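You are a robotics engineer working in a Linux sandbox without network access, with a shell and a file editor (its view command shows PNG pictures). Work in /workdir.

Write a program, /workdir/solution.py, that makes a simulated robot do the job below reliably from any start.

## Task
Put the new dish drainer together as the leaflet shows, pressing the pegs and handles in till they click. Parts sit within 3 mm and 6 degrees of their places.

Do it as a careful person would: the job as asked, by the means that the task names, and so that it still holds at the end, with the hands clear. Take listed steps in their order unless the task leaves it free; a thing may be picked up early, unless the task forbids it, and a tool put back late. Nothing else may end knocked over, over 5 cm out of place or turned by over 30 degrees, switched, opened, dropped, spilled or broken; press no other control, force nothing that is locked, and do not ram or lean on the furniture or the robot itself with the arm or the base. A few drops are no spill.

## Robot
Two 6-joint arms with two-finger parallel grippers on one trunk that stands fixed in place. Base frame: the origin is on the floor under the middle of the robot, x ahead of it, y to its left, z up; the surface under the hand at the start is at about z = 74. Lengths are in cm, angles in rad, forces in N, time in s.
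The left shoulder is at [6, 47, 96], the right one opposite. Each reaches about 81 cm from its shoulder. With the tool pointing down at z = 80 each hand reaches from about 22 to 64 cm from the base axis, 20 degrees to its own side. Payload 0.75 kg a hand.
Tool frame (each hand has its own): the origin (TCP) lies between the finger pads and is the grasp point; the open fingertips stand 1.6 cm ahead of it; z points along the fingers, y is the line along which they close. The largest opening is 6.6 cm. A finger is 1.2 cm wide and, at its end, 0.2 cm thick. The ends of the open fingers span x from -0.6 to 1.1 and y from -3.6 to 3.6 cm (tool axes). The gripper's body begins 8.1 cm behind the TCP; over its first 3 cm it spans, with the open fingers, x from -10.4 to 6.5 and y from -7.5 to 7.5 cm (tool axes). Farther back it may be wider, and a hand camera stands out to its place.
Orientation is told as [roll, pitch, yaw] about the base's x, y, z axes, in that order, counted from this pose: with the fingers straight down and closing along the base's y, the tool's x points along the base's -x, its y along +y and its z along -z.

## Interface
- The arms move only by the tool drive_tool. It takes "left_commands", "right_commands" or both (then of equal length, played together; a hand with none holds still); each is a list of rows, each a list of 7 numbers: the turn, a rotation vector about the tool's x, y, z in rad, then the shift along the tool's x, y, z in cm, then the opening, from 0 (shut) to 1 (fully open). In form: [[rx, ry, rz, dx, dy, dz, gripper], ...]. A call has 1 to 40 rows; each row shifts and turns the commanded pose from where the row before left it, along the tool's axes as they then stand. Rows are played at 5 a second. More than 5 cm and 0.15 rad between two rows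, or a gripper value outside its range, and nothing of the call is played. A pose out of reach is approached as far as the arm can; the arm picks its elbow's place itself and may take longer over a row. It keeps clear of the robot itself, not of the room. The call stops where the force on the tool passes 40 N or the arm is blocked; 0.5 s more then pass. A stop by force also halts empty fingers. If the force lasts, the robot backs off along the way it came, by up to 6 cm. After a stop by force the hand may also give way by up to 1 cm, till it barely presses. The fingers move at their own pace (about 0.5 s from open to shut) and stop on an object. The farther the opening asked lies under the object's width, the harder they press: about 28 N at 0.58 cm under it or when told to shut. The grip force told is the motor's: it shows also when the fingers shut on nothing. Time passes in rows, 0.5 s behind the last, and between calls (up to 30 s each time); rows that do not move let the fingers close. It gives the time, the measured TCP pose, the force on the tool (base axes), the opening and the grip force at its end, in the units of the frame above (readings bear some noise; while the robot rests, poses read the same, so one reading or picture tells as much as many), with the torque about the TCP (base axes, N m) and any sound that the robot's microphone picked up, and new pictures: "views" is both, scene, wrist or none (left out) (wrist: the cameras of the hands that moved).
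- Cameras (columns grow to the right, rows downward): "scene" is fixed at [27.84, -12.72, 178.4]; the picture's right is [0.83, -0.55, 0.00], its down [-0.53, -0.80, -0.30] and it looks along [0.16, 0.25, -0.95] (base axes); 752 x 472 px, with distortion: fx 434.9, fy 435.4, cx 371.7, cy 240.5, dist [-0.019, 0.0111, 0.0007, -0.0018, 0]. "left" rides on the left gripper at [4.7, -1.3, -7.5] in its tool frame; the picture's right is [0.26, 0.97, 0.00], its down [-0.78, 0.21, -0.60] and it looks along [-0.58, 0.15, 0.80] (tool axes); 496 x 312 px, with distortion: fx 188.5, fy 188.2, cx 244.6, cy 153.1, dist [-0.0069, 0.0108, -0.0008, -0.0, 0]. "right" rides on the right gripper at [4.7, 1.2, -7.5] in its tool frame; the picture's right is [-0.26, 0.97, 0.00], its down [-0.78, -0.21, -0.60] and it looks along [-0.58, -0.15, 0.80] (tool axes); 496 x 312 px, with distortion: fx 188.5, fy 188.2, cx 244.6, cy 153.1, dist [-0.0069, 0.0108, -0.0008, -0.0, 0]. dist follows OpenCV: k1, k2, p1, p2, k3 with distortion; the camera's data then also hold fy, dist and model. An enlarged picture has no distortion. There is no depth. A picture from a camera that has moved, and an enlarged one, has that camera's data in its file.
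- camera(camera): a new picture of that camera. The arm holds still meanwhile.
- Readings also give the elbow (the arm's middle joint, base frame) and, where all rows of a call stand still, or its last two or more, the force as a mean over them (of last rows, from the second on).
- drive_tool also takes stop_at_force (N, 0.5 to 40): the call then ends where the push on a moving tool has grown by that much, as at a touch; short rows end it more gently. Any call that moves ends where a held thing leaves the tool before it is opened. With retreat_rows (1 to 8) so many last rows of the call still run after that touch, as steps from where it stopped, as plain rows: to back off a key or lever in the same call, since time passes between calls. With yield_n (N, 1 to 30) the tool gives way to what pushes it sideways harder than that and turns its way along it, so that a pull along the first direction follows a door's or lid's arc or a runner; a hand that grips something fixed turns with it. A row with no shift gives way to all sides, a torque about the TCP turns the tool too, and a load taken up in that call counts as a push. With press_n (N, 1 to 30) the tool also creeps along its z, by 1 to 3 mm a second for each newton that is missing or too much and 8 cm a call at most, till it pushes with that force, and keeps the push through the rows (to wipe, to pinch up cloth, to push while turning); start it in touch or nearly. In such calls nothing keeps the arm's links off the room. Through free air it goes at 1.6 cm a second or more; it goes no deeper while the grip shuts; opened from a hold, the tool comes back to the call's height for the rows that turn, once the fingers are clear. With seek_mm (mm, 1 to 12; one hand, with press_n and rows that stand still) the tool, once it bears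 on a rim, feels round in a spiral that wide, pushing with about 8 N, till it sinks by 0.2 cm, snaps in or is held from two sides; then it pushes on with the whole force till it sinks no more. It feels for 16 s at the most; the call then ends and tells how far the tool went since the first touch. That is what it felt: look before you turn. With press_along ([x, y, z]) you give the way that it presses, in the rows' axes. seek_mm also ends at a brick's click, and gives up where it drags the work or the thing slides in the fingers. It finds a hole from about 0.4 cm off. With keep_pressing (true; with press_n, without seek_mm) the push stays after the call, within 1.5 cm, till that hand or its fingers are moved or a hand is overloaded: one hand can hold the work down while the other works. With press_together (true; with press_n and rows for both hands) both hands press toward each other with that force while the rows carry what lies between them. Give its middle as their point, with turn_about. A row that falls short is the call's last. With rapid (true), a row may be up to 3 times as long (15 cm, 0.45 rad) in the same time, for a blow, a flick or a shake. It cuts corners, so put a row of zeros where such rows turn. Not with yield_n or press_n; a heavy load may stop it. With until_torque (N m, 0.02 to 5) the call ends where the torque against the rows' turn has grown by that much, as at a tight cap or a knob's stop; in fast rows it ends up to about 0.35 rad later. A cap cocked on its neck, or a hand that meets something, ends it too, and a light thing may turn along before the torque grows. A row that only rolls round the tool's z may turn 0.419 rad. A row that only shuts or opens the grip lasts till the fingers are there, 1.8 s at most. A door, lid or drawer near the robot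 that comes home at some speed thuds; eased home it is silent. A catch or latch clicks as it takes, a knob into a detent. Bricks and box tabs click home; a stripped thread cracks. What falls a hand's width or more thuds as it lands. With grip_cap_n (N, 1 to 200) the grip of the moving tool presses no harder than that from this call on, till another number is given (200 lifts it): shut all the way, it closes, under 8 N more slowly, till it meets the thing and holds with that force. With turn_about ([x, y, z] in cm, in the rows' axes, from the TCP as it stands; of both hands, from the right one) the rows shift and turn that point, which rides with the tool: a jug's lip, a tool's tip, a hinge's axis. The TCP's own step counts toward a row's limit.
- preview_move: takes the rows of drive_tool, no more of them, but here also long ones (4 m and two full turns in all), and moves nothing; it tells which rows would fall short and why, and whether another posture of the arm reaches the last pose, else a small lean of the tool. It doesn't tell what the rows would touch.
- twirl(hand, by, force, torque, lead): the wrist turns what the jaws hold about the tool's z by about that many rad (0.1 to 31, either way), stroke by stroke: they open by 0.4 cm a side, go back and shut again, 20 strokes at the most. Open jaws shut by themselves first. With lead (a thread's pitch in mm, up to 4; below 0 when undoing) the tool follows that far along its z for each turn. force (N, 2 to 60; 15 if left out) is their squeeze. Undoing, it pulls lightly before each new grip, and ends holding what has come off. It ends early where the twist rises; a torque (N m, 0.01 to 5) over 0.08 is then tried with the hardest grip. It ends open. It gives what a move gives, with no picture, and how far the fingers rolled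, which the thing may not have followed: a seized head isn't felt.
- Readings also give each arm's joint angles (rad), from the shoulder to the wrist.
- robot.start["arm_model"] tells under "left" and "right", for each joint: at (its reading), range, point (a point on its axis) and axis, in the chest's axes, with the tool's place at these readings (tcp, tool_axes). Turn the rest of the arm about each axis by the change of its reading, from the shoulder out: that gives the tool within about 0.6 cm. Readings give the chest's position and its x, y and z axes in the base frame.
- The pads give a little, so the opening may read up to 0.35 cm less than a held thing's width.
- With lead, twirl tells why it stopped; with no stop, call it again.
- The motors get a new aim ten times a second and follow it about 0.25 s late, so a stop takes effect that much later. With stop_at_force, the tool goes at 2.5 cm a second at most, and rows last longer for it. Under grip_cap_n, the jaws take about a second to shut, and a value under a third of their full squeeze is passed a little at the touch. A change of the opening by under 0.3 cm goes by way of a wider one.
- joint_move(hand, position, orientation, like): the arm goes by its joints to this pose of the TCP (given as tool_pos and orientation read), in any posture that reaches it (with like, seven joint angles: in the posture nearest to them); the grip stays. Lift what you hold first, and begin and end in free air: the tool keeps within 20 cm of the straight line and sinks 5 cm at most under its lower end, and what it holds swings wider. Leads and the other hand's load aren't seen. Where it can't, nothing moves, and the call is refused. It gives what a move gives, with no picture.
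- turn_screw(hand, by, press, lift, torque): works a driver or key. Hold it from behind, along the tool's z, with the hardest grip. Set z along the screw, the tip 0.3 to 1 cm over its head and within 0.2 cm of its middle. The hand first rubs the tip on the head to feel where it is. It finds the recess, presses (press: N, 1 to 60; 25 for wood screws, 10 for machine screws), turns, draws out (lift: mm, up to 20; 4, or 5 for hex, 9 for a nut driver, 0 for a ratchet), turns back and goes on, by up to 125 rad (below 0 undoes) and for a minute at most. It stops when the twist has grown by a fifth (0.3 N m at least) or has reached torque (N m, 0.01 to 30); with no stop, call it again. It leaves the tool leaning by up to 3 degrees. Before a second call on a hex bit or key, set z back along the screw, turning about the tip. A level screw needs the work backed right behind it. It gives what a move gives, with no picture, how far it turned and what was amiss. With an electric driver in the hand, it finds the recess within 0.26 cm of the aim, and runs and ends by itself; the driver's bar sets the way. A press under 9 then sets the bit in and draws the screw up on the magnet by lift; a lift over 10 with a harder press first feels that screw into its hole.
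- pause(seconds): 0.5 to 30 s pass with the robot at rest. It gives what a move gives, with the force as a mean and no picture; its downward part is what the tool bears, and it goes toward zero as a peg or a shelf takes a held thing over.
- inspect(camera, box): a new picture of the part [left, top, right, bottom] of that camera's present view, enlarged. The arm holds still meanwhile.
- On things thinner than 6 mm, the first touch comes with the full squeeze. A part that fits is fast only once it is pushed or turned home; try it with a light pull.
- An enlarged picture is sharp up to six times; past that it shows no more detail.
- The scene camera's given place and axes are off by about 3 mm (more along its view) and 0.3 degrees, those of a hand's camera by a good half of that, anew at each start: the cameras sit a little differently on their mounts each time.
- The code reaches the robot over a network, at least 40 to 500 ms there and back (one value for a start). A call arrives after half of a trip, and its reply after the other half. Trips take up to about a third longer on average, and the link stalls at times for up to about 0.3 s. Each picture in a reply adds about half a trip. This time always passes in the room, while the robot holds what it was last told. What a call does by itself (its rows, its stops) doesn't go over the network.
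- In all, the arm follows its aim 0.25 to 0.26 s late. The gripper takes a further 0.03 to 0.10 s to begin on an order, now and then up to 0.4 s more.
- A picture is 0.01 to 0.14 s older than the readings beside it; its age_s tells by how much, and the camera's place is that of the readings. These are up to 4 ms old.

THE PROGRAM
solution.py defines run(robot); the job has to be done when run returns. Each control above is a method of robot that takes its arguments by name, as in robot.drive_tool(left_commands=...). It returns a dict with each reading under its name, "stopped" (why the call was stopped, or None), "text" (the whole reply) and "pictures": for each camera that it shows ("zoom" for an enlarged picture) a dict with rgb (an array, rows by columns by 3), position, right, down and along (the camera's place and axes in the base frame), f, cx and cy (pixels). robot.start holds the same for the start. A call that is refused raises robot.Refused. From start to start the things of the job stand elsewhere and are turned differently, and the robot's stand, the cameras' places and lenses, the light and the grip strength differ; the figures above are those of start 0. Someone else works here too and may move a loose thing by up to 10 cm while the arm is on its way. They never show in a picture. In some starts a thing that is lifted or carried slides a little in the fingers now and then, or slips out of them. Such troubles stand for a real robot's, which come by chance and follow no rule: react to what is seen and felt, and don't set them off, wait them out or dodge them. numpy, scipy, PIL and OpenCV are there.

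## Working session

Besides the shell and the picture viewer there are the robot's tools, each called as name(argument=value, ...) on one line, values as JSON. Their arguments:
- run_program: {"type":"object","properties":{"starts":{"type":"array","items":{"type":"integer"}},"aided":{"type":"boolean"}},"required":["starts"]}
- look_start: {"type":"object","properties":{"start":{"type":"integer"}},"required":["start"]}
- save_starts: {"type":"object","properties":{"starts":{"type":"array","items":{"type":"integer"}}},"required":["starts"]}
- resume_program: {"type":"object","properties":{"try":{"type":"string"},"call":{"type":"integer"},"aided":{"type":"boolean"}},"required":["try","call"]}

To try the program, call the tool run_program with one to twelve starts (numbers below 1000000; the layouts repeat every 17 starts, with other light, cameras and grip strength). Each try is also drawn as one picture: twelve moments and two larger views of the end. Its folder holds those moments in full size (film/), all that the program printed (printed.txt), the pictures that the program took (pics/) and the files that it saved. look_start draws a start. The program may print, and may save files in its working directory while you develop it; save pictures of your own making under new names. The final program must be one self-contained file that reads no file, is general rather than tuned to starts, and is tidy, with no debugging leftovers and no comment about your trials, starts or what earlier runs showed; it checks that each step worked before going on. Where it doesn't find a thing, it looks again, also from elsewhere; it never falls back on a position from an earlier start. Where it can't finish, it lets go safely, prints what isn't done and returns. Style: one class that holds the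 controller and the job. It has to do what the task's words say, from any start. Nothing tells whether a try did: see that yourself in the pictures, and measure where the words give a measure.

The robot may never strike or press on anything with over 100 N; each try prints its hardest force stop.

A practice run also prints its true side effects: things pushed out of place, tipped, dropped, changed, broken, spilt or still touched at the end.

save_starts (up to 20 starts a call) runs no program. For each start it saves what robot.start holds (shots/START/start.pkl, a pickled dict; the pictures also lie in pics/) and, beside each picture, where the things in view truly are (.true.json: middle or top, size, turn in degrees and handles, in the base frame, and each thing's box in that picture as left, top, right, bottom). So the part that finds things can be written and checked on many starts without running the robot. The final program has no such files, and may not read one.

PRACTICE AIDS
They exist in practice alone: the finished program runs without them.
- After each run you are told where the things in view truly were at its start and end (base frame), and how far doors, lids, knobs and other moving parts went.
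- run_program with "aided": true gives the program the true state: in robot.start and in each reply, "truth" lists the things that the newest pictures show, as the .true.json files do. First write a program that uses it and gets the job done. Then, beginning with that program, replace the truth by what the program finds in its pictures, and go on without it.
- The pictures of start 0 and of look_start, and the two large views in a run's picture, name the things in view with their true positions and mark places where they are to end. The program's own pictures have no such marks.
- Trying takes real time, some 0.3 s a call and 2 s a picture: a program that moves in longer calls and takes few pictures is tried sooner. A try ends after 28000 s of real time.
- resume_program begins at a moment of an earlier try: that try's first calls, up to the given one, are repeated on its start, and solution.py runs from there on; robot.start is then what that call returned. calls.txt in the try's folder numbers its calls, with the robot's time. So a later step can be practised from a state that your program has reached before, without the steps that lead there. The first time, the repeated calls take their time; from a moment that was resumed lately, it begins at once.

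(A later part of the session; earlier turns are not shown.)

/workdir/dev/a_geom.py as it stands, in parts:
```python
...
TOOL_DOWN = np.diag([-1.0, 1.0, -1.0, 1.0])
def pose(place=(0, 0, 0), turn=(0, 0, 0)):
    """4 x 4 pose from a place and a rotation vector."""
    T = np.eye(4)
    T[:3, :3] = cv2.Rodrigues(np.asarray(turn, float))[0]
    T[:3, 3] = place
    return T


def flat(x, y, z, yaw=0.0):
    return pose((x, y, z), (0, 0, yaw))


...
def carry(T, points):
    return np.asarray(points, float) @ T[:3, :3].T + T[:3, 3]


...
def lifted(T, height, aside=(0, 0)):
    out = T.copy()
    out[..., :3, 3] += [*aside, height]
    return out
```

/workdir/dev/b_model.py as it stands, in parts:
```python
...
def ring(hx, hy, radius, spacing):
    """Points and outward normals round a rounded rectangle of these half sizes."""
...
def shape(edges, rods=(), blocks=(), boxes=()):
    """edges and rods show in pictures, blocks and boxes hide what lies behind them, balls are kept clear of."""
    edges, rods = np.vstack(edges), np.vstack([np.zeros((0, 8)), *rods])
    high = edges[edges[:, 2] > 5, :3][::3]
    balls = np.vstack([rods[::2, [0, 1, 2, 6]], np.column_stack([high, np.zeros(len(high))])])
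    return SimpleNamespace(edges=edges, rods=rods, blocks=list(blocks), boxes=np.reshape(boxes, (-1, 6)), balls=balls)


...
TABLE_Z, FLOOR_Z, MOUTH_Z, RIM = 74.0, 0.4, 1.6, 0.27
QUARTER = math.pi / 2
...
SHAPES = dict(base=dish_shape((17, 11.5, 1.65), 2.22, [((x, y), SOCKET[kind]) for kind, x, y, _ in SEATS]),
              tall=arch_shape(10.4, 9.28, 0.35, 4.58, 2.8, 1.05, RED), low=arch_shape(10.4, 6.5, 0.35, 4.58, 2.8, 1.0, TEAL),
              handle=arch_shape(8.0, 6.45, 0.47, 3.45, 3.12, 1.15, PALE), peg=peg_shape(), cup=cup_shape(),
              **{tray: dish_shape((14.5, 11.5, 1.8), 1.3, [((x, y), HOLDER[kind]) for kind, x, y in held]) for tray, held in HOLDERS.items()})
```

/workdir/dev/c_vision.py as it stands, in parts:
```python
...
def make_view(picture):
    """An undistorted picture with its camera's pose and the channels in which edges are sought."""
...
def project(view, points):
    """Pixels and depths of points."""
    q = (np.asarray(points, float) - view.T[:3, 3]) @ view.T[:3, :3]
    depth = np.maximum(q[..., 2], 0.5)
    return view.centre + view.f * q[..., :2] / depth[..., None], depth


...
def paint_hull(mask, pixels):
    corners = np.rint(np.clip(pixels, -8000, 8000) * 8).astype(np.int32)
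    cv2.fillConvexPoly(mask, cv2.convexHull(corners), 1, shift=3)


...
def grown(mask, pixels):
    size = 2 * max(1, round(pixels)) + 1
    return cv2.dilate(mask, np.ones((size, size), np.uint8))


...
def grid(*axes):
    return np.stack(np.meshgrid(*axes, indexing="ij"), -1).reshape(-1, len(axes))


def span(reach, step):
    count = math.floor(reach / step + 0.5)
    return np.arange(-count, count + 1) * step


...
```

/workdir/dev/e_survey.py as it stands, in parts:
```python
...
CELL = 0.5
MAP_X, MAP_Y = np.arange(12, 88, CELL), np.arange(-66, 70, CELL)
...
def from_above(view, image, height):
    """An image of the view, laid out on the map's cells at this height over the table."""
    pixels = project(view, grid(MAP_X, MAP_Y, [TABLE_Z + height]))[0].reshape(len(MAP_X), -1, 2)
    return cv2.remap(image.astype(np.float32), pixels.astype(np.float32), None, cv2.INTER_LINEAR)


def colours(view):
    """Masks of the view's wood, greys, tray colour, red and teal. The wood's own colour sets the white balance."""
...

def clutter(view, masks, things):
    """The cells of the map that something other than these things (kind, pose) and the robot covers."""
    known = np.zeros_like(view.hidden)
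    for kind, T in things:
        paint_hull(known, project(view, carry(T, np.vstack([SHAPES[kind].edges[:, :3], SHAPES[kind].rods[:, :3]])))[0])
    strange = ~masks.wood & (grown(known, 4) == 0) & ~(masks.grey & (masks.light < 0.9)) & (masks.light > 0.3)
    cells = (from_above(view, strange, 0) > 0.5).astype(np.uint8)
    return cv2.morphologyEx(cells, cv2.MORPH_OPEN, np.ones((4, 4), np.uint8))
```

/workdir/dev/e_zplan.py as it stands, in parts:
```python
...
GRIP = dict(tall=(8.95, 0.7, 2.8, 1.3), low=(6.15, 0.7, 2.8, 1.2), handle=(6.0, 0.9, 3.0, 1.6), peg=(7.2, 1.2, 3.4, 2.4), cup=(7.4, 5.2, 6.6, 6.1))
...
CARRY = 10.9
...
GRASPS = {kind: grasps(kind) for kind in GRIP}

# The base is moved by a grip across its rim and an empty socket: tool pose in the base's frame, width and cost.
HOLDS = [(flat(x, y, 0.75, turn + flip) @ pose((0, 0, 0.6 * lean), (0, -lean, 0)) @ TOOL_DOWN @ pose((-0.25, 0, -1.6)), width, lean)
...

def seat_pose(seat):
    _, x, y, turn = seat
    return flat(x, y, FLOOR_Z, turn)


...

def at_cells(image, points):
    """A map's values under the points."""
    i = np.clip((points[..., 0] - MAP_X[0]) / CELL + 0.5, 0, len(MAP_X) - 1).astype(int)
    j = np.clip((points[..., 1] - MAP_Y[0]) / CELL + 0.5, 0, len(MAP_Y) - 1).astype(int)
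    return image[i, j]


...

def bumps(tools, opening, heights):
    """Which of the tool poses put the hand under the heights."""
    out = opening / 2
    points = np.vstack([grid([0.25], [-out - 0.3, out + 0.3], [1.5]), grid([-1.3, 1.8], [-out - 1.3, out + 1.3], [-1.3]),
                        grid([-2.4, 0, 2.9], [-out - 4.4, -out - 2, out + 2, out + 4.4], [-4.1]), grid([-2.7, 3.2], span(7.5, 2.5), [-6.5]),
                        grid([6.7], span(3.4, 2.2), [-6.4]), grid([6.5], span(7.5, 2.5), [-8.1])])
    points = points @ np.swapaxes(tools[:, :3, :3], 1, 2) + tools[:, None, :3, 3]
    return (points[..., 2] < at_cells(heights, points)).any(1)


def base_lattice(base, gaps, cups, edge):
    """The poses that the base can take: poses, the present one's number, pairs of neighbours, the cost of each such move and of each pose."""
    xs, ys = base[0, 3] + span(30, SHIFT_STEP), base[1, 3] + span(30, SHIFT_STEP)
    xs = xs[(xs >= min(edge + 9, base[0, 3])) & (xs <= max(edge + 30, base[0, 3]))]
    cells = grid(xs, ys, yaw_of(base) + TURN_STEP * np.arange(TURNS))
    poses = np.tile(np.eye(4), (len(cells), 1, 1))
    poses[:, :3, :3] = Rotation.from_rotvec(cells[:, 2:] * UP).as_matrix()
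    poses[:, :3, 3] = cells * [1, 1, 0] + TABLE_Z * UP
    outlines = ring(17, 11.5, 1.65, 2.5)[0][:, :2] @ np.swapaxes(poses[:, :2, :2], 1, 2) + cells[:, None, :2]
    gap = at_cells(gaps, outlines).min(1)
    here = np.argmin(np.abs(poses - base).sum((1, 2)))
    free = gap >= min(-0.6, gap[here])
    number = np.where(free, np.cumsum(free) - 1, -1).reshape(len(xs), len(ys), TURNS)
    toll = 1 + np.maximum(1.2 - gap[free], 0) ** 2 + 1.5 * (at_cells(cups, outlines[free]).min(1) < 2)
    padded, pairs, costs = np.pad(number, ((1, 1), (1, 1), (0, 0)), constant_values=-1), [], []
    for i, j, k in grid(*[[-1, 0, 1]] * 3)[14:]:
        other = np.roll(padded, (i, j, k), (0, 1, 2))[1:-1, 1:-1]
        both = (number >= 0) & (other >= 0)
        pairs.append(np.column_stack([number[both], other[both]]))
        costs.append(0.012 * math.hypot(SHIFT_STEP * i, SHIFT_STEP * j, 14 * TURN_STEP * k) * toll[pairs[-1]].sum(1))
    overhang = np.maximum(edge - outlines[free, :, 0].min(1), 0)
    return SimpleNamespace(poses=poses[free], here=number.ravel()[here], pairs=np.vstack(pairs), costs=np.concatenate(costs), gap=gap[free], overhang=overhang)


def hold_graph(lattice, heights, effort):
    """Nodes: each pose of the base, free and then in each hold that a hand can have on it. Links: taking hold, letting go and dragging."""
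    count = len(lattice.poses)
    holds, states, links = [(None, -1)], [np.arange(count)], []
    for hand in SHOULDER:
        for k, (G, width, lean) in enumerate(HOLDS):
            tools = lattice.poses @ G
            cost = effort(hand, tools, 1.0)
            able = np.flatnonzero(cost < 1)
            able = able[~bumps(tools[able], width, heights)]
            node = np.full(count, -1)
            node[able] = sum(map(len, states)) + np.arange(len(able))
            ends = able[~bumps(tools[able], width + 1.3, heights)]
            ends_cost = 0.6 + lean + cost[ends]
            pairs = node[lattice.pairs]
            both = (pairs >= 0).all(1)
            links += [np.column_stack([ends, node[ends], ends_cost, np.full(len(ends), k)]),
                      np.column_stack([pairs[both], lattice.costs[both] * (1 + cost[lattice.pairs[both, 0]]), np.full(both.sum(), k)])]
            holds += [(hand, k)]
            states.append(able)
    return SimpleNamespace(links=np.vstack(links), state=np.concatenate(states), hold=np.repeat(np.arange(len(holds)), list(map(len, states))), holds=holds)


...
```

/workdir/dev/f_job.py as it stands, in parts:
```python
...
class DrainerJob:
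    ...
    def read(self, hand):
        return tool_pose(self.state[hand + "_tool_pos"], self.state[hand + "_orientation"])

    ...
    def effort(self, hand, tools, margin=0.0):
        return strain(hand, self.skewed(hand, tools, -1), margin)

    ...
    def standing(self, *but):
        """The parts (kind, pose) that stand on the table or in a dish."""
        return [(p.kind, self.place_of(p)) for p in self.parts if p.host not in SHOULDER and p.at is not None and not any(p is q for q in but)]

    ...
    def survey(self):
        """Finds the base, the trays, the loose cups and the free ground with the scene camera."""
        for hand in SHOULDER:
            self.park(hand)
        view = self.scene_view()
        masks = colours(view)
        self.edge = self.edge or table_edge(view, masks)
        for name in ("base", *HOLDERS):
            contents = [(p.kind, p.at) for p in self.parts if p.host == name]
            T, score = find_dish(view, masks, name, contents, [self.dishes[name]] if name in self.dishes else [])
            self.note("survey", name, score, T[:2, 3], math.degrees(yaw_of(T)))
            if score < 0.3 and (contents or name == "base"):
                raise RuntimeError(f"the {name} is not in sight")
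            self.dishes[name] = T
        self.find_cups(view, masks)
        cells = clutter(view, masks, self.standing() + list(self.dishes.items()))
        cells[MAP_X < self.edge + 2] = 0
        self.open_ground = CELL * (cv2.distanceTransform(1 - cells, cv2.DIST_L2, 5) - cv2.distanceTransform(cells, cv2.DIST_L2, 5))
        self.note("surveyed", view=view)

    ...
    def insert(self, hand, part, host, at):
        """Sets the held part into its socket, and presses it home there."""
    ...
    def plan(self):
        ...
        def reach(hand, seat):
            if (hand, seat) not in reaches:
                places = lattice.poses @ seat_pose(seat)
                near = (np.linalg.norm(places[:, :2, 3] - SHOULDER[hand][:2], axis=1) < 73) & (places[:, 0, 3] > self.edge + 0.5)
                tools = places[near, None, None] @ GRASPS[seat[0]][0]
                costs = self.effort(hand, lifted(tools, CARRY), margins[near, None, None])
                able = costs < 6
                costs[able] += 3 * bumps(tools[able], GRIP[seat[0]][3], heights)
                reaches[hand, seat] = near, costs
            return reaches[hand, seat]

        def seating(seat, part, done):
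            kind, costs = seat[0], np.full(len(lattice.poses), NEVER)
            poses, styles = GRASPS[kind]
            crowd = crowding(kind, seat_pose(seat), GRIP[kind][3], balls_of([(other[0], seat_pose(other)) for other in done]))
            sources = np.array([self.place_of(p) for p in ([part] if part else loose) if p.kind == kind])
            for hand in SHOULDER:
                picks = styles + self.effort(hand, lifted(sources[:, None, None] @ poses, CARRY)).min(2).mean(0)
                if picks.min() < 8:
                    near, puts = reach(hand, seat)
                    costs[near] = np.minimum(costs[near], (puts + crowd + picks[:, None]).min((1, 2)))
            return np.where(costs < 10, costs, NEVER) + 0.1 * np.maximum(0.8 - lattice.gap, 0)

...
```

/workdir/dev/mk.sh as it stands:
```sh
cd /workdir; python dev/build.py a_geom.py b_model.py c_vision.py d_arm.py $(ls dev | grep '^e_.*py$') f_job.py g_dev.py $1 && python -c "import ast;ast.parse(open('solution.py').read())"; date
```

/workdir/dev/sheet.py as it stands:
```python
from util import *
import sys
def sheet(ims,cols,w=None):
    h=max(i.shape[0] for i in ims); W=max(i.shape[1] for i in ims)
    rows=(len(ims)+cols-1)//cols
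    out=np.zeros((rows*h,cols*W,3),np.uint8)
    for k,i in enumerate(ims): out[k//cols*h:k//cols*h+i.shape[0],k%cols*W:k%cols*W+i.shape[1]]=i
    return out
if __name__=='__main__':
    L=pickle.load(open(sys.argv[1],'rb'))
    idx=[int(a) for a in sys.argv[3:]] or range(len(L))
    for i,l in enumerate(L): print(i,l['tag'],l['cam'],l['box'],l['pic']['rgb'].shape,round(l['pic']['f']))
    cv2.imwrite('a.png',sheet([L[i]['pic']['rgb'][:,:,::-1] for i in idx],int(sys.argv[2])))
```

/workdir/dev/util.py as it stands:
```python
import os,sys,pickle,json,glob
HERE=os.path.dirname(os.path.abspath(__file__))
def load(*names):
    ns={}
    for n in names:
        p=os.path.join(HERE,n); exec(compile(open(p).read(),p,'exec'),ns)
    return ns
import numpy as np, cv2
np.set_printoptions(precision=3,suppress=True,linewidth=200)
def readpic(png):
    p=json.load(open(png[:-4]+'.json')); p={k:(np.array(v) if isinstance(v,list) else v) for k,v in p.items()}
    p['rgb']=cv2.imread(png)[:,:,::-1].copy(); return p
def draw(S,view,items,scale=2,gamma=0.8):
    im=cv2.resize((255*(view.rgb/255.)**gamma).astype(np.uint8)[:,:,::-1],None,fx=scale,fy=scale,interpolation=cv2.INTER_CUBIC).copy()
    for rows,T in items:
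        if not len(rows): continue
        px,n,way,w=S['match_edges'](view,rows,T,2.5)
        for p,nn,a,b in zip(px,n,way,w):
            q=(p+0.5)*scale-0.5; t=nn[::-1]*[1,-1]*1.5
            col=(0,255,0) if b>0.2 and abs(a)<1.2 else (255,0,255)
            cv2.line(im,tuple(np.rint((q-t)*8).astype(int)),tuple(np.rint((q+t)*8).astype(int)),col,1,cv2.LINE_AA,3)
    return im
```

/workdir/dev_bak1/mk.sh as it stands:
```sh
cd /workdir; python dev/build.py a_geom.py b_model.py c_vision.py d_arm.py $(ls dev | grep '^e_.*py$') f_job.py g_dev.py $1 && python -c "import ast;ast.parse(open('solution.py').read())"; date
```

```bash
cd /workdir; python - <<'E'
p='dev/e_zplan.py'; s=open(p).read()
a=s.index('# The base is moved'); b=s.index('def seat_pose')
s=s[:a]+'''# The base is moved by a grip across its rim and the wall of an empty socket: place, turn and width of such grips.
RIM_GRIPS = [(x, -8.875, 0, 5.25) for x in (-10.8, -3.6, 3.6, 10.8)] + [(x, 0, QUARTER, 2.8) for x in (-15.6, 15.6)] + [(9.5, 10.665, 0, 1.67)]
# For each way to hold the base: the tool's pose in the base's frame, the width and the lean.
HOLDS = [(flat(x, y, 0.75, turn + flip) @ pose((0, 0, 0.6 * lean), (0, -lean, 0)) @ TOOL_DOWN @ pose((-0.25, 0, -1.6)), width, lean)
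         for x, y, turn, width in RIM_GRIPS for flip in (0, math.pi) for lean in (0, 0.35)]


'''+s[b:]
open(p,'w').write(s)
p='dev/p1.py'; s=open(p).read()
s=s.replace("{'truth':json.load(open(f'shots/{L}/pics/000_scene.true.json'))}","{'truth':json.load(open(f'shots/{L}/pics/000_scene.true.json'))['things']}")
open(p,'w').write(s)
E
python -m cProfile -s tottime dev/p1.py 0 | head -30
```

```text
L 0 edge 28.25 0 PLAN 13.91 4360 (left [ 9.75 10.66] 0 [43.35 13.55] 18.00) tall0 tall1 tall2 low3 low4 low5 cup7 cup6 handle8 (left [-10.55  -8.88] 0 [38.35 12.3 ] -57.00) handle9 peg13 peg12 (left [-10.55  -8.88] 0 [44.6   8.55] -4.50) peg11 peg10 
   12.3s
         781881 function calls (766841 primitive calls) in 13.918 seconds

   Ordered by: internal time

   ncalls  tottime  percall  cumtime  percall filename:lineno(function)
      128    4.674    0.037    6.402    0.050 e_zplan.py:75(bumps)
      130    1.086    0.008    1.760    0.014 e_zplan.py:51(at_cells)
      136    0.878    0.006    1.098    0.008 d_arm.py:14(joints_of)
        1    0.645    0.645    0.853    0.853 e_zplan.py:85(base_lattice)
       17    0.578    0.034    1.898    0.112 e_zplan.py:132(after_drags)
    12576    0.494    0.000    0.494    0.000 {method 'reduce' of 'numpy.ufunc' objects}
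      567    0.454    0.001    0.454    0.001 _methods.py:98(_clip)
      827    0.370    0.000    0.370    0.000 {method 'astype' of 'numpy.ndarray' objects}
       17    0.364    0.021    0.364    0.021 {built-in method scipy.sparse._sparsetools.coo_tocsr}
     9162    0.350    0.000    0.350    0.000 {built-in method numpy.array}
      136    0.334    0.002    0.481    0.004 a_geom.py:59(moved)
       40    0.284    0.007    8.157    0.204 f_job.py:432(reach)
      272    0.266    0.001    0.266    0.001 d_arm.py:9(wrist_of)
       59    0.264    0.004    0.266    0.005 _index_tricks_impl.py:344(__getitem__)
     2644    0.207    0.000    0.207    0.000 {method 'copy' of 'numpy.ndarray' objects}
        4    0.161    0.040    0.161    0.040 {split}
     1596    0.156    0.000    0.320    0.000 d_arm.py:89(hand_gaps)
        1    0.108    0.108    0.840    0.840 e_zplan.py:109(hold_graph)
     1596    0.105    0.000    0.498    0.000 d_arm.py:101(clearance)
    77/74    0.099    0.001    0.108    0.001 {built-in method _imp.create_dynamic}
        3    0.093    0.031    0.262    0.087 c_vision.py:4(make_view)
       15    0.079    0.005    0.079    0.005 {built-in method scipy.sparse._sparsetools.csr_sort_indices}
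       80    0.070    0.001    0.134    0.002 a_geom.py:72(lifted)
```

```bash
cd /workdir; python - <<'E'
p='dev/e_zplan.py'; s=open(p).read()
a=s.index('def bumps'); b=s.index('def base_lattice')
s=s[:a]+'''def bumps(bases, tool, opening, heights):
    """At which poses of the base the hand, at this pose in the base's frame, comes under the heights."""
    out = opening / 2
    points = carry(tool, np.vstack([grid([0.25], [-out - 0.3, out + 0.3], [1.5]), grid([-1.3, 1.8], [-out - 1.3, out + 1.3], [-1.3]),
                                    grid([-2.4, 0, 2.9], [-out - 4.4, -out - 2, out + 2, out + 4.4], [-4.1]),
                                    grid([-2.7, 3.2], span(7.5, 2.5), [-6.5]), grid([6.7], span(3.4, 2.2), [-6.4]), grid([6.5], span(7.5, 2.5), [-8.1])]))
    points = points[TABLE_Z + points[:, 2] < heights.max()]
    return (TABLE_Z + points[:, 2] < at_cells(heights, over_table(bases, points))).any(1)


'''+s[b:]
s=s.replace('''def at_cells(image, points):''','''def over_table(poses, points):
    """Where points of a level frame lie (pose, point, x and y) at each of its poses."""
    return np.tensordot(poses[:, :2, [0, 1, 3]], np.column_stack([points[:, :2], np.ones(len(points))]), (2, 1)).transpose(0, 2, 1)


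def at_cells(image, points):''')
s=s.replace("outlines = ring(17, 11.5, 1.65, 2.5)[0][:, :2] @ np.swapaxes(poses[:, :2, :2], 1, 2) + cells[:, None, :2]","outlines = over_table(poses, ring(17, 11.5, 1.65, 2.5)[0])")
s=s.replace('''            tools = lattice.poses @ G
            cost = effort(hand, tools, 1.0)''','''            cost = effort(hand, lattice.poses @ G, 1.0)''')
s=s.replace('bumps(tools[able], width, heights)','bumps(lattice.poses[able], G, width, heights)').replace('bumps(tools[able], width + 1.3, heights)','bumps(lattice.poses[able], G, width + 1.3, heights)')
open(p,'w').write(s)
p='dev/f_job.py'; s=open(p).read()
s=s.replace('''                tools = places[near, None, None] @ GRASPS[seat[0]][0]
                costs = self.effort(hand, lifted(tools, CARRY), margins[near, None, None])
                able = costs < 6
                costs[able] += 3 * bumps(tools[able], GRIP[seat[0]][3], heights)
''','''                bases, tools = lattice.poses[near], seat_pose(seat) @ GRASPS[seat[0]][0]
                costs = self.effort(hand, bases[:, None, None] @ lifted(tools, CARRY), margins[near, None, None]) if near.any() else np.zeros((0, *tools.shape[:2]))
                for k in np.ndindex(tools.shape[:2]):
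                    able = costs[(..., *k)] < 6
                    costs[(able, *k)] += 3 * bumps(bases[able], tools[k], GRIP[seat[0]][3], heights)
''')
open(p,'w').write(s)
E
python dev/p1.py | sed 's/tall//g;s/low//g'
```

```text
L 0 edge 28.25 0 PLAN 13.91 4360 (left [ 9.75 10.66] 0 [43.35 13.55] 18.00) 0 1 2 3 4 5 cup7 cup6 handle8 (left [-10.55  -8.88] 0 [38.35 12.3 ] -57.00) handle9 peg13 peg12 (left [-10.55  -8.88] 0 [44.6   8.55] -4.50) peg11 peg10 
   3.8s
L 1 edge 32.75 0 PLAN 12.75 3548 (left [ 3.35 -8.88] 0 [41.85  1.05] -114.50) 2 1 0 5 4 3 cup6 cup7 handle9 (left [-10.55  -8.88] 0 [46.85 -0.2 ] -32.00) handle8 peg10 peg11 peg12 peg13 
   4.0s
L 2 edge 28.25 0 PLAN 13.75 4810 (left [ 3.85 -8.88] 0 [37.5 14.1] -103.00) 0 1 2 3 4 5 cup6 cup7 handle9 (left [-10.55  -8.88] 0 [45.    7.85] -5.50) handle8 peg13 peg12 peg11 peg10 
   5.7s
L 3 edge 23.25 0 PLAN 7.05 4974 (left [-10.55  -8.88] 0 [32.3  -0.15] -44.00) 0 1 2 5 4 3 (right [-11.05  -8.88] 0 [36.05 -7.65] -81.50) cup6 cup7 handle9 handle8 peg13 peg12 peg11 peg10 
   11.0s
L 4 edge 32.75 0 PLAN 39.97 872 (left [-3.85 -8.88] 0 [47.85 14.3 ] -123.00) 2 1 0 5 4 3 cup7 cup6 handle9 (left [-10.55  -8.88] 0 [55.35 11.8 ] -10.50) handle8 (left [-10.55  -8.88] 0 [52.85 11.8 ] -93.00) peg13 peg12 (left [-10.55  -8.88] 0 [55.35 10.55] -10.50) peg11 peg10 
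   1.5s
L 5 edge 33.75 0 PLAN 12.61 5300 (right [-15.6    0.25] 0 [46.8  2.6] 10.00) 0 1 2 5 4 3 (right [-3.85 -8.88] 0 [43.05 -3.65] -87.50) cup6 cup7 handle9 (right [-3.85 -8.88] 0 [49.3  -3.65] -20.00) handle8 peg13 peg12 peg11 peg10 
   7.7s
L 6 edge 23.75 0 PLAN 9.67 3692 (left [ 3.35 -8.88] 0 [41.05 12.05] -101.50) 0 1 2 5 4 3 cup7 cup6 handle9 (left [-10.55  -8.88] 0 [42.3  5.8] -19.00) handle8 peg10 peg11 peg12 peg13 
   4.4s
L 7 edge 27.75 0 PLAN 13.33 3034 (left [ 3.85 -8.88] 0 [37.95 15.45] -111.50) 0 1 2 3 4 5 cup6 cup7 handle9 (left [-10.55  -8.88] 0 [44.2   7.95] -6.50) handle8 peg13 peg12 peg11 peg10 
   4.2s
L 8 edge 27.75 0 PLAN 10.76 3452 (left [ 3.35 -8.88] 0 [37.35 10.2 ] -98.00) 0 1 2 3 4 5 cup7 cup6 handle9 (left [-10.55  -8.88] 0 [43.6  5.2] -8.00) handle8 peg13 peg12 peg11 peg10 
   5.3s
L 9 edge 22.75 0 PLAN 6.51 4302 (left [-10.55  -8.88] 0 [37.05  4.6 ] -33.50) 0 1 2 3 4 5 cup7 cup6 handle8 handle9 peg10 peg11 peg12 peg13 
   7.6s
L 10 edge 27.75 0 PLAN 8.87 4048 (right [11.05 -8.88] 0 [36.75  2.2 ] -43.00) 0 1 2 5 4 3 cup7 cup6 handle9 (right [-3.85 -8.88] 0 [45.5  -4.05] -13.00) handle8 peg10 peg11 peg12 peg13 
   6.8s
L 11 edge 22.75 0 PLAN 7.00 3562 (left [-10.55  -8.88] 0 [32.85 -0.95] -41.00) 0 1 2 5 4 3 cup7 cup6 handle9 (right [-3.85 -8.88] 0 [41.6  -5.95] -26.00) handle8 peg10 peg11 peg12 peg13 
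   5.7s
L 12 edge 23 0 PLAN 6.62 2782 (right [-3.85 -8.88] 0 [32.   3.7] -74.00) 0 1 2 5 4 3 cup6 cup7 handle9 (right [-3.85 -8.88] 0 [40.75 -0.05] -6.50) handle8 peg10 peg11 peg12 peg13 
   4.4s
L 13 edge 23 0 PLAN 5.90 4256 (left [-10.55  -8.88] 0 [32.1  -0.95] -34.00) 0 1 2 5 4 3 (right [-11.05  -8.88] 0 [37.1  -8.45] -79.00) cup7 cup6 handle8 handle9 peg10 peg11 peg12 peg13 
   9.1s
L 14 edge 28 0 PLAN 10.03 3660 (left [ 3.35 -8.88] 0 [37.7   3.95] -113.00) 0 1 2 5 4 3 cup7 cup6 handle9 (left [-10.55  -8.88] 0 [46.45  1.45] -30.50) handle8 peg10 peg11 peg12 peg13 
   5.7s
L 15 edge 23 0 PLAN 5.96 3908 (left [-10.55  -8.88] 0 [32.05  0.3 ] -46.50) 0 1 2 5 4 3 cup7 cup6 handle9 (right [-3.85 -8.88] 0 [42.05 -2.2 ] -24.00) handle8 peg10 peg11 peg12 peg13 
   5.9s
L 16 edge 23 0 PLAN 7.50 3238 (left [ 3.85 -8.88] 0 [32.85  8.5 ] -87.00) 0 1 2 3 4 5 cup7 cup6 handle9 (left [-10.55  -8.88] 0 [39.1  3.5] -4.50) handle8 peg13 peg12 peg11 peg10 
   4.8s
```

View /workdir/a.png

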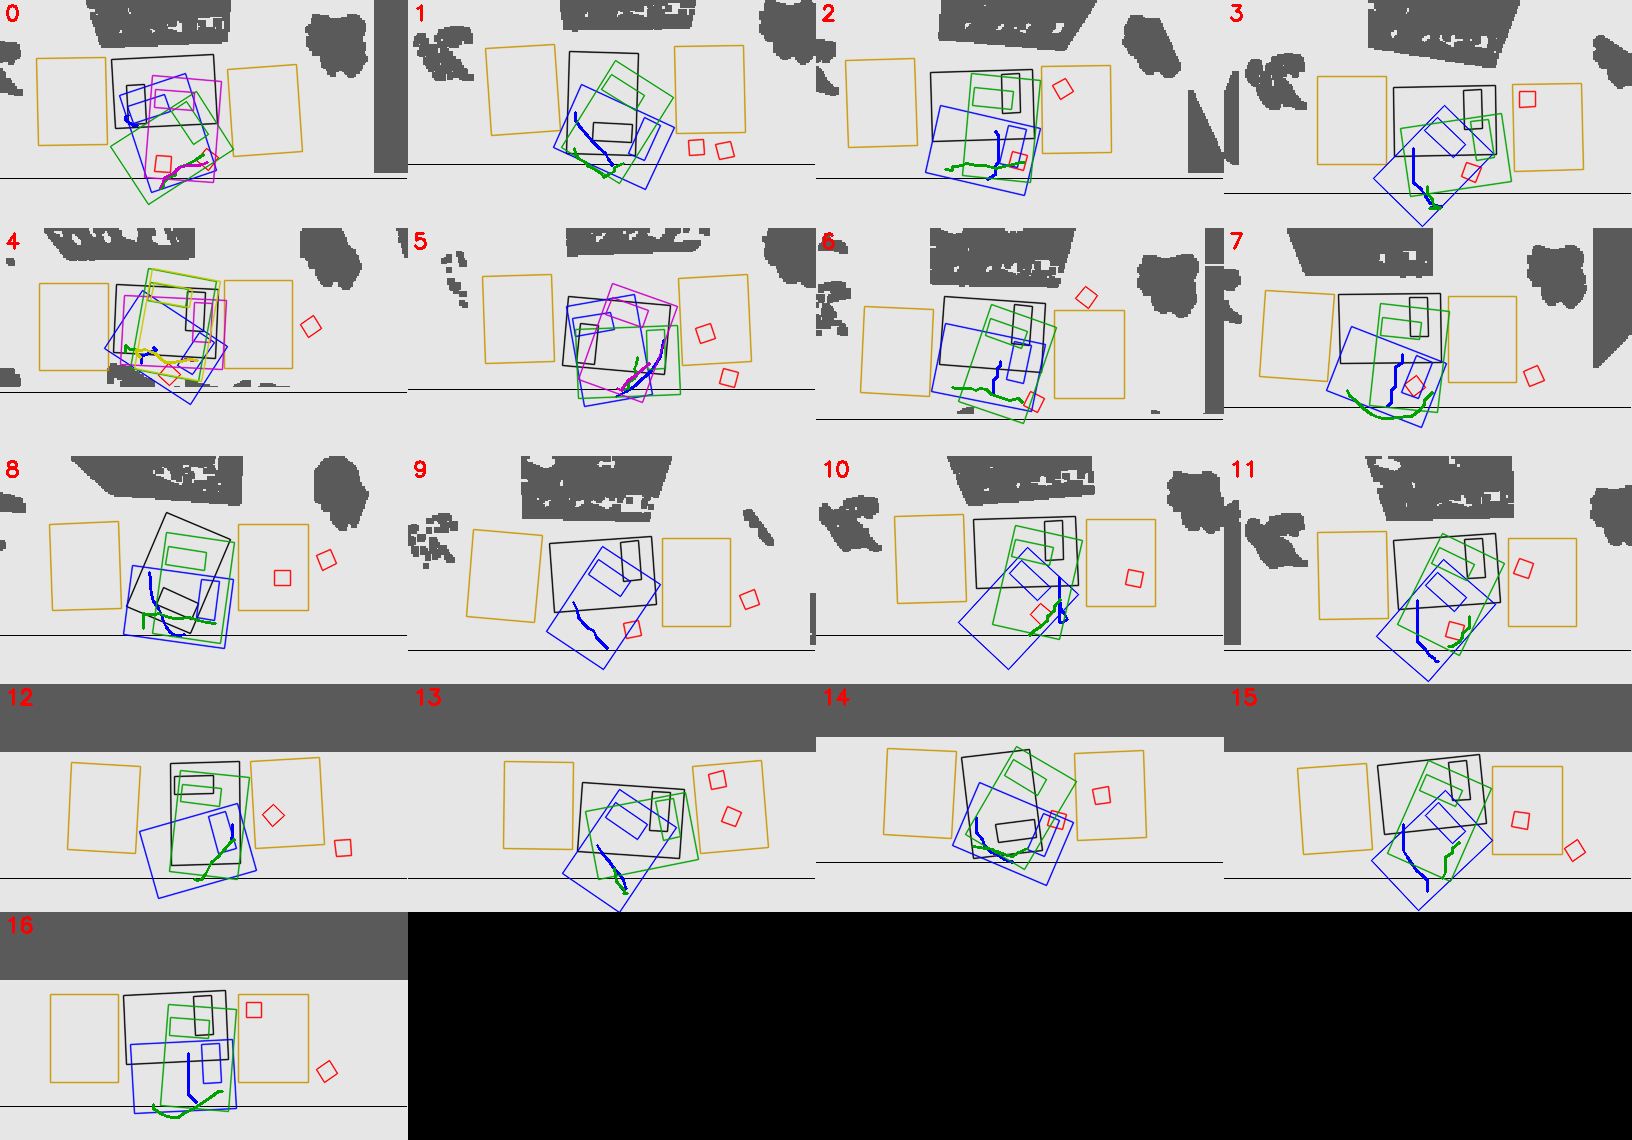

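```bash
cd /workdir; cat > /tmp/q.py <<'E'
import sys; sys.path.insert(0,'/workdir/dev')
from util import *
from sheet import sheet
S=load('a_geom.py','b_model.py','c_vision.py','e_survey.py'); globals().update(S)
ims=[]
for st in (21,23):
    D=pickle.load(open(f'runs/015_start{st}/survey.pkl','rb')); v=make_view(D['full']); m=colours(v)
    ims+= [v.rgb[:,:,::-1].astype(np.uint8), np.dstack([m.wood*255,m.grey*255,m.tray*255]).astype(np.uint8)]
cv2.imwrite('a.png',sheet(ims,2))
E
python /tmp/q.py
```

```text
(no output)
```

View /workdir/a.png

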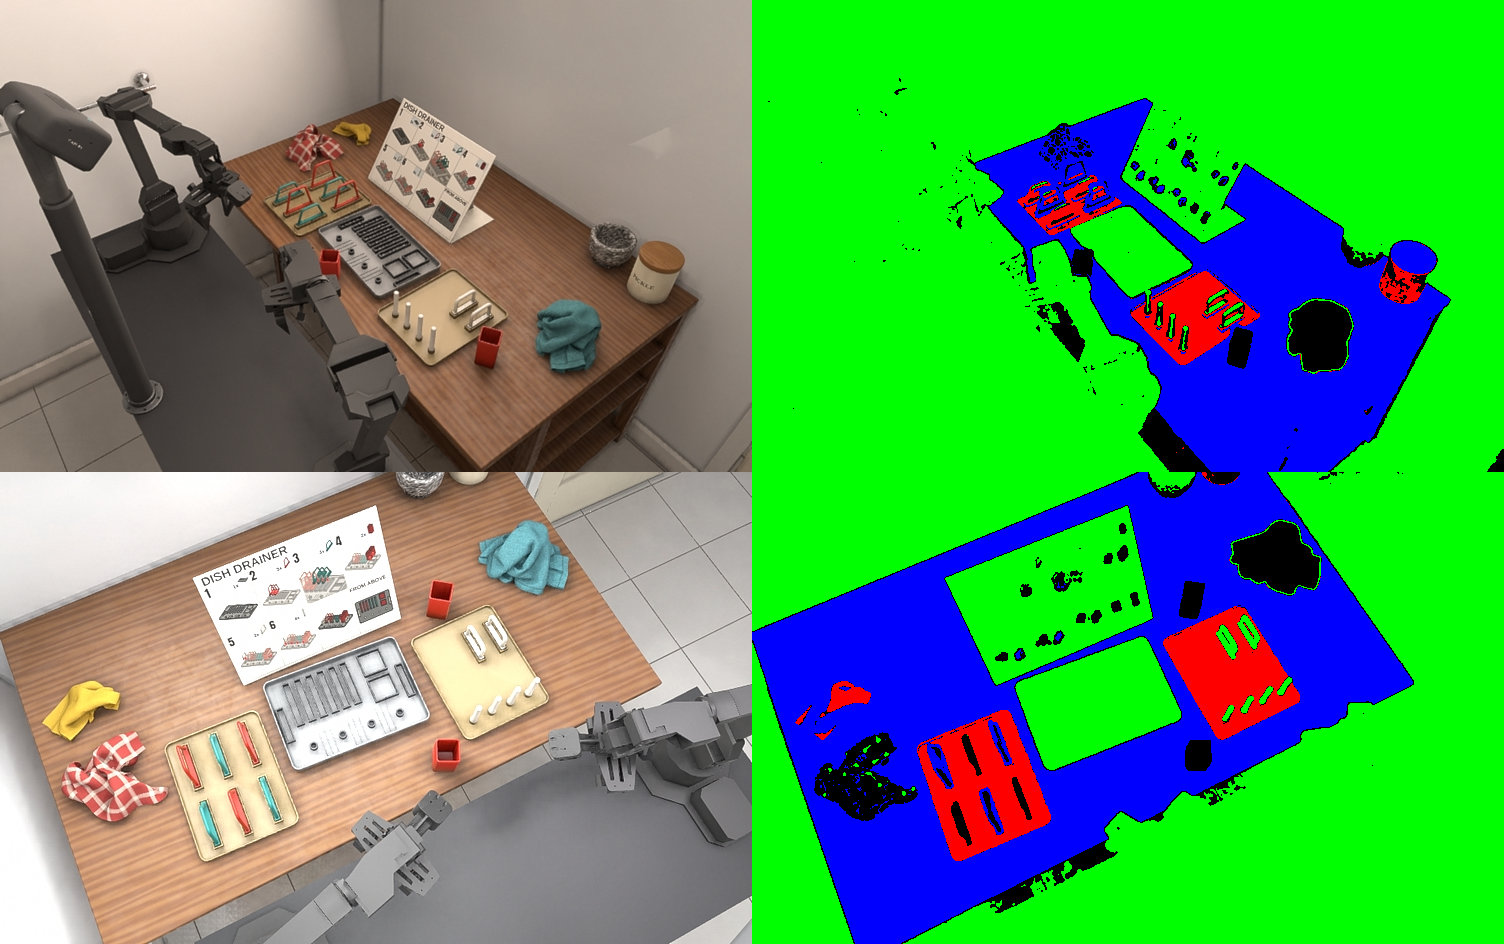

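```bash
cd /workdir; python - <<'E'
p='dev/e_survey.py'; s=open(p).read()
a=s.index('def clutter')
s=s[:a]+'''def open_ground(view, masks, things, edge):
    """How far each cell of the map lies from anything but these things (kind, pose). Greys near the table's edge are the robot's."""
    known = np.zeros_like(view.hidden)
    for kind, T in things:
        paint_hull(known, project(view, carry(T, np.vstack([SHAPES[kind].edges[:, :3], SHAPES[kind].rods[:, :3]])))[0])
    strange = from_above(view, ~masks.wood & (grown(known, 4) == 0) & (masks.light > 0.3), 0) > 0.5
    robot = (grown((from_above(view, masks.grey, 0) > 0.5).astype(np.uint8), 2) > 0) & (MAP_X[:, None] < edge + 25)
    cells = cv2.morphologyEx((strange & ~robot & (MAP_X[:, None] > edge + 2)).astype(np.uint8), cv2.MORPH_OPEN, np.ones((4, 4), np.uint8))
    return CELL * (cv2.distanceTransform(1 - cells, cv2.DIST_L2, 5) - cv2.distanceTransform(cells, cv2.DIST_L2, 5))
'''
open(p,'w').write(s)
p='dev/f_job.py'; s=open(p).read()
a=s.index('        cells = clutter(view'); b=s.index('        self.note("surveyed"')
s=s[:a]+'        self.open_ground = open_ground(view, masks, self.standing() + list(self.dishes.items()), self.edge)\n'+s[b:]
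s=s.replace('+ 0.1 * np.maximum(0.8 - lattice.gap, 0)','+ lattice.unease')
open(p,'w').write(s)
p='dev/e_zplan.py'; s=open(p).read()
s=s.replace('''    toll = 1 + np.maximum(1.2 - gap[free], 0) ** 2 + 1.5 * (at_cells(cups, outlines[free]).min(1) < 2)
''','''    overhang = np.maximum(edge - outlines[free, :, 0].min(1), 0)
    unease = 0.1 * np.maximum(0.8 - gap[free], 0) + 0.002 * overhang ** 2
    toll = 1 + np.maximum(1.2 - gap[free], 0) ** 2 + 1.5 * (at_cells(cups, outlines[free]).min(1) < 2) + 0.015 * overhang ** 2
''').replace('''    overhang = np.maximum(edge - outlines[free, :, 0].min(1), 0)
    return SimpleNamespace(poses=poses[free], here=number.ravel()[here], pairs=np.vstack(pairs), costs=np.concatenate(costs), gap=gap[free], overhang=overhang)''','''    return SimpleNamespace(poses=poses[free], here=number.ravel()[here], pairs=np.vstack(pairs), costs=np.concatenate(costs), unease=unease, overhang=overhang)''')
s=s.replace('ends_cost = 0.6 + lean + cost[ends]','ends_cost = 0.7 + lean + cost[ends]')
open(p,'w').write(s)
p='dev/p1.py'; s=open(p).read()
s=s.replace("cells=clutter(v,m,job.standing()+list(job.dishes.items())); cells[MAP_X<job.edge+2]=0","job.open_ground=open_ground(v,m,job.standing()+list(job.dishes.items()),job.edge); return job")
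open(p,'w').write(s)
E
python dev/p1.py | sed 's/tall//g;s/low//g' | grep PLAN; sh dev/mk.sh
```

```text
L 0 edge 28.25 0 PLAN 15.79 4360 (left [ 9.75 10.66] 0 [44.6  13.55] 18.00) 0 1 2 3 4 5 cup7 cup6 handle8 (left [-10.55  -8.88] 0 [40.85 12.3 ] -64.50) handle9 peg13 peg12 (left [-10.55  -8.88] 0 [45.85  8.55] -4.50) peg11 peg10 
L 1 edge 32.75 0 PLAN 15.38 3548 (left [ 3.35 -8.88] 0 [41.85  1.05] -99.50) 2 1 0 5 4 3 cup7 cup6 handle9 (left [-10.55  -8.88] 0 [48.1 -0.2] -39.50) handle8 peg10 peg11 peg12 peg13 
L 2 edge 28.25 0 PLAN 14.62 4810 (left [ 3.85 -8.88] 0 [37.5 14.1] -95.50) 0 1 2 3 4 5 cup6 cup7 handle9 (left [-10.55  -8.88] 0 [45.    7.85] -5.50) handle8 peg13 peg12 peg11 peg10 
L 3 edge 23.25 0 PLAN 8.16 4974 (right [ 3.35 -8.88] 0 [39.8   2.35] -6.50) 0 1 2 5 4 3 (right [-3.85 -8.88] 0 [41.05 -6.4 ] -51.50) cup7 cup6 handle8 handle9 peg10 peg11 peg12 peg13 
L 4 edge 32.75 0 PLAN 21.28 2896 (left [-3.35 -8.88] 0 [42.85 14.3 ] -100.50) 0 1 2 5 4 3 cup6 cup7 handle9 (left [-10.55  -8.88] 0 [49.1  10.55] -3.00) handle8 (left [-11.05  -8.88] 0 [45.35  8.05] -3.00) peg13 peg12 peg11 peg10 
L 5 edge 33.75 0 PLAN 14.46 5300 (right [-15.6    0.25] 0 [46.8  2.6] 2.50) 0 1 2 5 4 3 (right [-3.85 -8.88] 0 [43.05 -3.65] -87.50) cup6 cup7 handle9 (right [-3.85 -8.88] 0 [50.55 -7.4 ] -5.00) handle8 peg10 peg11 peg12 peg13 
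L 6 edge 23.75 0 PLAN 9.72 4286 (left [-3.35 -8.88] 0 [39.8 10.8] -56.50) 0 1 2 3 4 5 cup7 cup6 handle9 (left [-10.55  -8.88] 0 [41.05  5.8 ] -11.50) handle8 peg10 peg11 peg12 peg13 
L 7 edge 27.75 0 PLAN 14.78 3034 (left [ 3.85 -8.88] 0 [37.95 14.2 ] -96.50) 0 1 2 3 4 5 cup6 cup7 handle9 (left [-10.55  -8.88] 0 [44.2   7.95] -6.50) handle8 peg13 peg12 peg11 peg10 
L 8 edge 27.75 0 PLAN 12.00 3452 (left [ 3.35 -8.88] 0 [37.35 10.2 ] -98.00) 0 1 2 3 4 5 cup7 cup6 handle9 (left [-10.55  -8.88] 0 [43.6  5.2] -8.00) handle8 peg13 peg12 peg11 peg10 
L 9 edge 22.75 0 PLAN 7.24 4302 (left [-10.55  -8.88] 0 [38.3   3.35] -26.00) 0 1 2 5 4 3 cup7 cup6 handle8 handle9 peg10 peg11 peg12 peg13 
L 10 edge 27.75 0 PLAN 10.38 4048 (right [10.55 -8.88] 0 [36.75  0.95] -88.00) 0 1 2 5 4 3 cup6 cup7 handle9 (right [-3.85 -8.88] 0 [45.5 -2.8] -13.00) handle8 peg10 peg11 peg12 peg13 
L 11 edge 22.75 0 PLAN 7.93 3562 (right [ 3.85 -8.88] 0 [39.1  0.3] 4.00) 0 1 2 5 4 3 cup7 (right [-3.35 -8.88] 0 [41.6 -4.7] -33.50) cup6 handle8 handle9 peg10 peg11 peg12 peg13 
L 12 edge 23 0 PLAN 8.62 2782 (left [-15.6   -0.25] 0 [33.25  4.95] -89.00) 0 1 2 5 4 3 cup7 cup6 handle9 (left [-10.55  -8.88] 0 [40.75  2.45] -14.00) handle8 peg10 peg11 peg12 peg13 
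L 13 edge 23 0 PLAN 6.74 4256 (right [ 3.35 -8.88] 0 [39.6   1.55] -4.00) 0 1 2 5 4 3 (right [-3.85 -8.88] 0 [40.85 -5.95] -56.50) cup7 cup6 handle8 handle9 peg10 peg11 peg12 peg13 
L 14 edge 28 0 PLAN 11.12 3660 (left [ 3.85 -8.88] 0 [37.7   3.95] -90.50) 0 1 2 5 4 3 cup7 cup6 handle9 (left [-10.55  -8.88] 0 [46.45  1.45] -30.50) handle8 peg10 peg11 peg12 peg13 
L 15 edge 23 0 PLAN 6.95 3908 (right [10.55 -8.88] 0 [33.3   1.55] -84.00) 0 1 2 5 4 3 cup6 cup7 handle9 (right [-3.85 -8.88] 0 [42.05 -2.2 ] -24.00) handle8 peg10 peg11 peg12 peg13 
L 16 edge 23 0 PLAN 8.20 3238 (left [ 3.85 -8.88] 0 [35.35  8.5 ] -94.50) 0 1 2 3 4 5 cup7 cup6 handle9 (left [-10.55  -8.88] 0 [40.35  4.75] -12.00) handle8 peg10 peg11 peg12 peg13 
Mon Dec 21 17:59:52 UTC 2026
```

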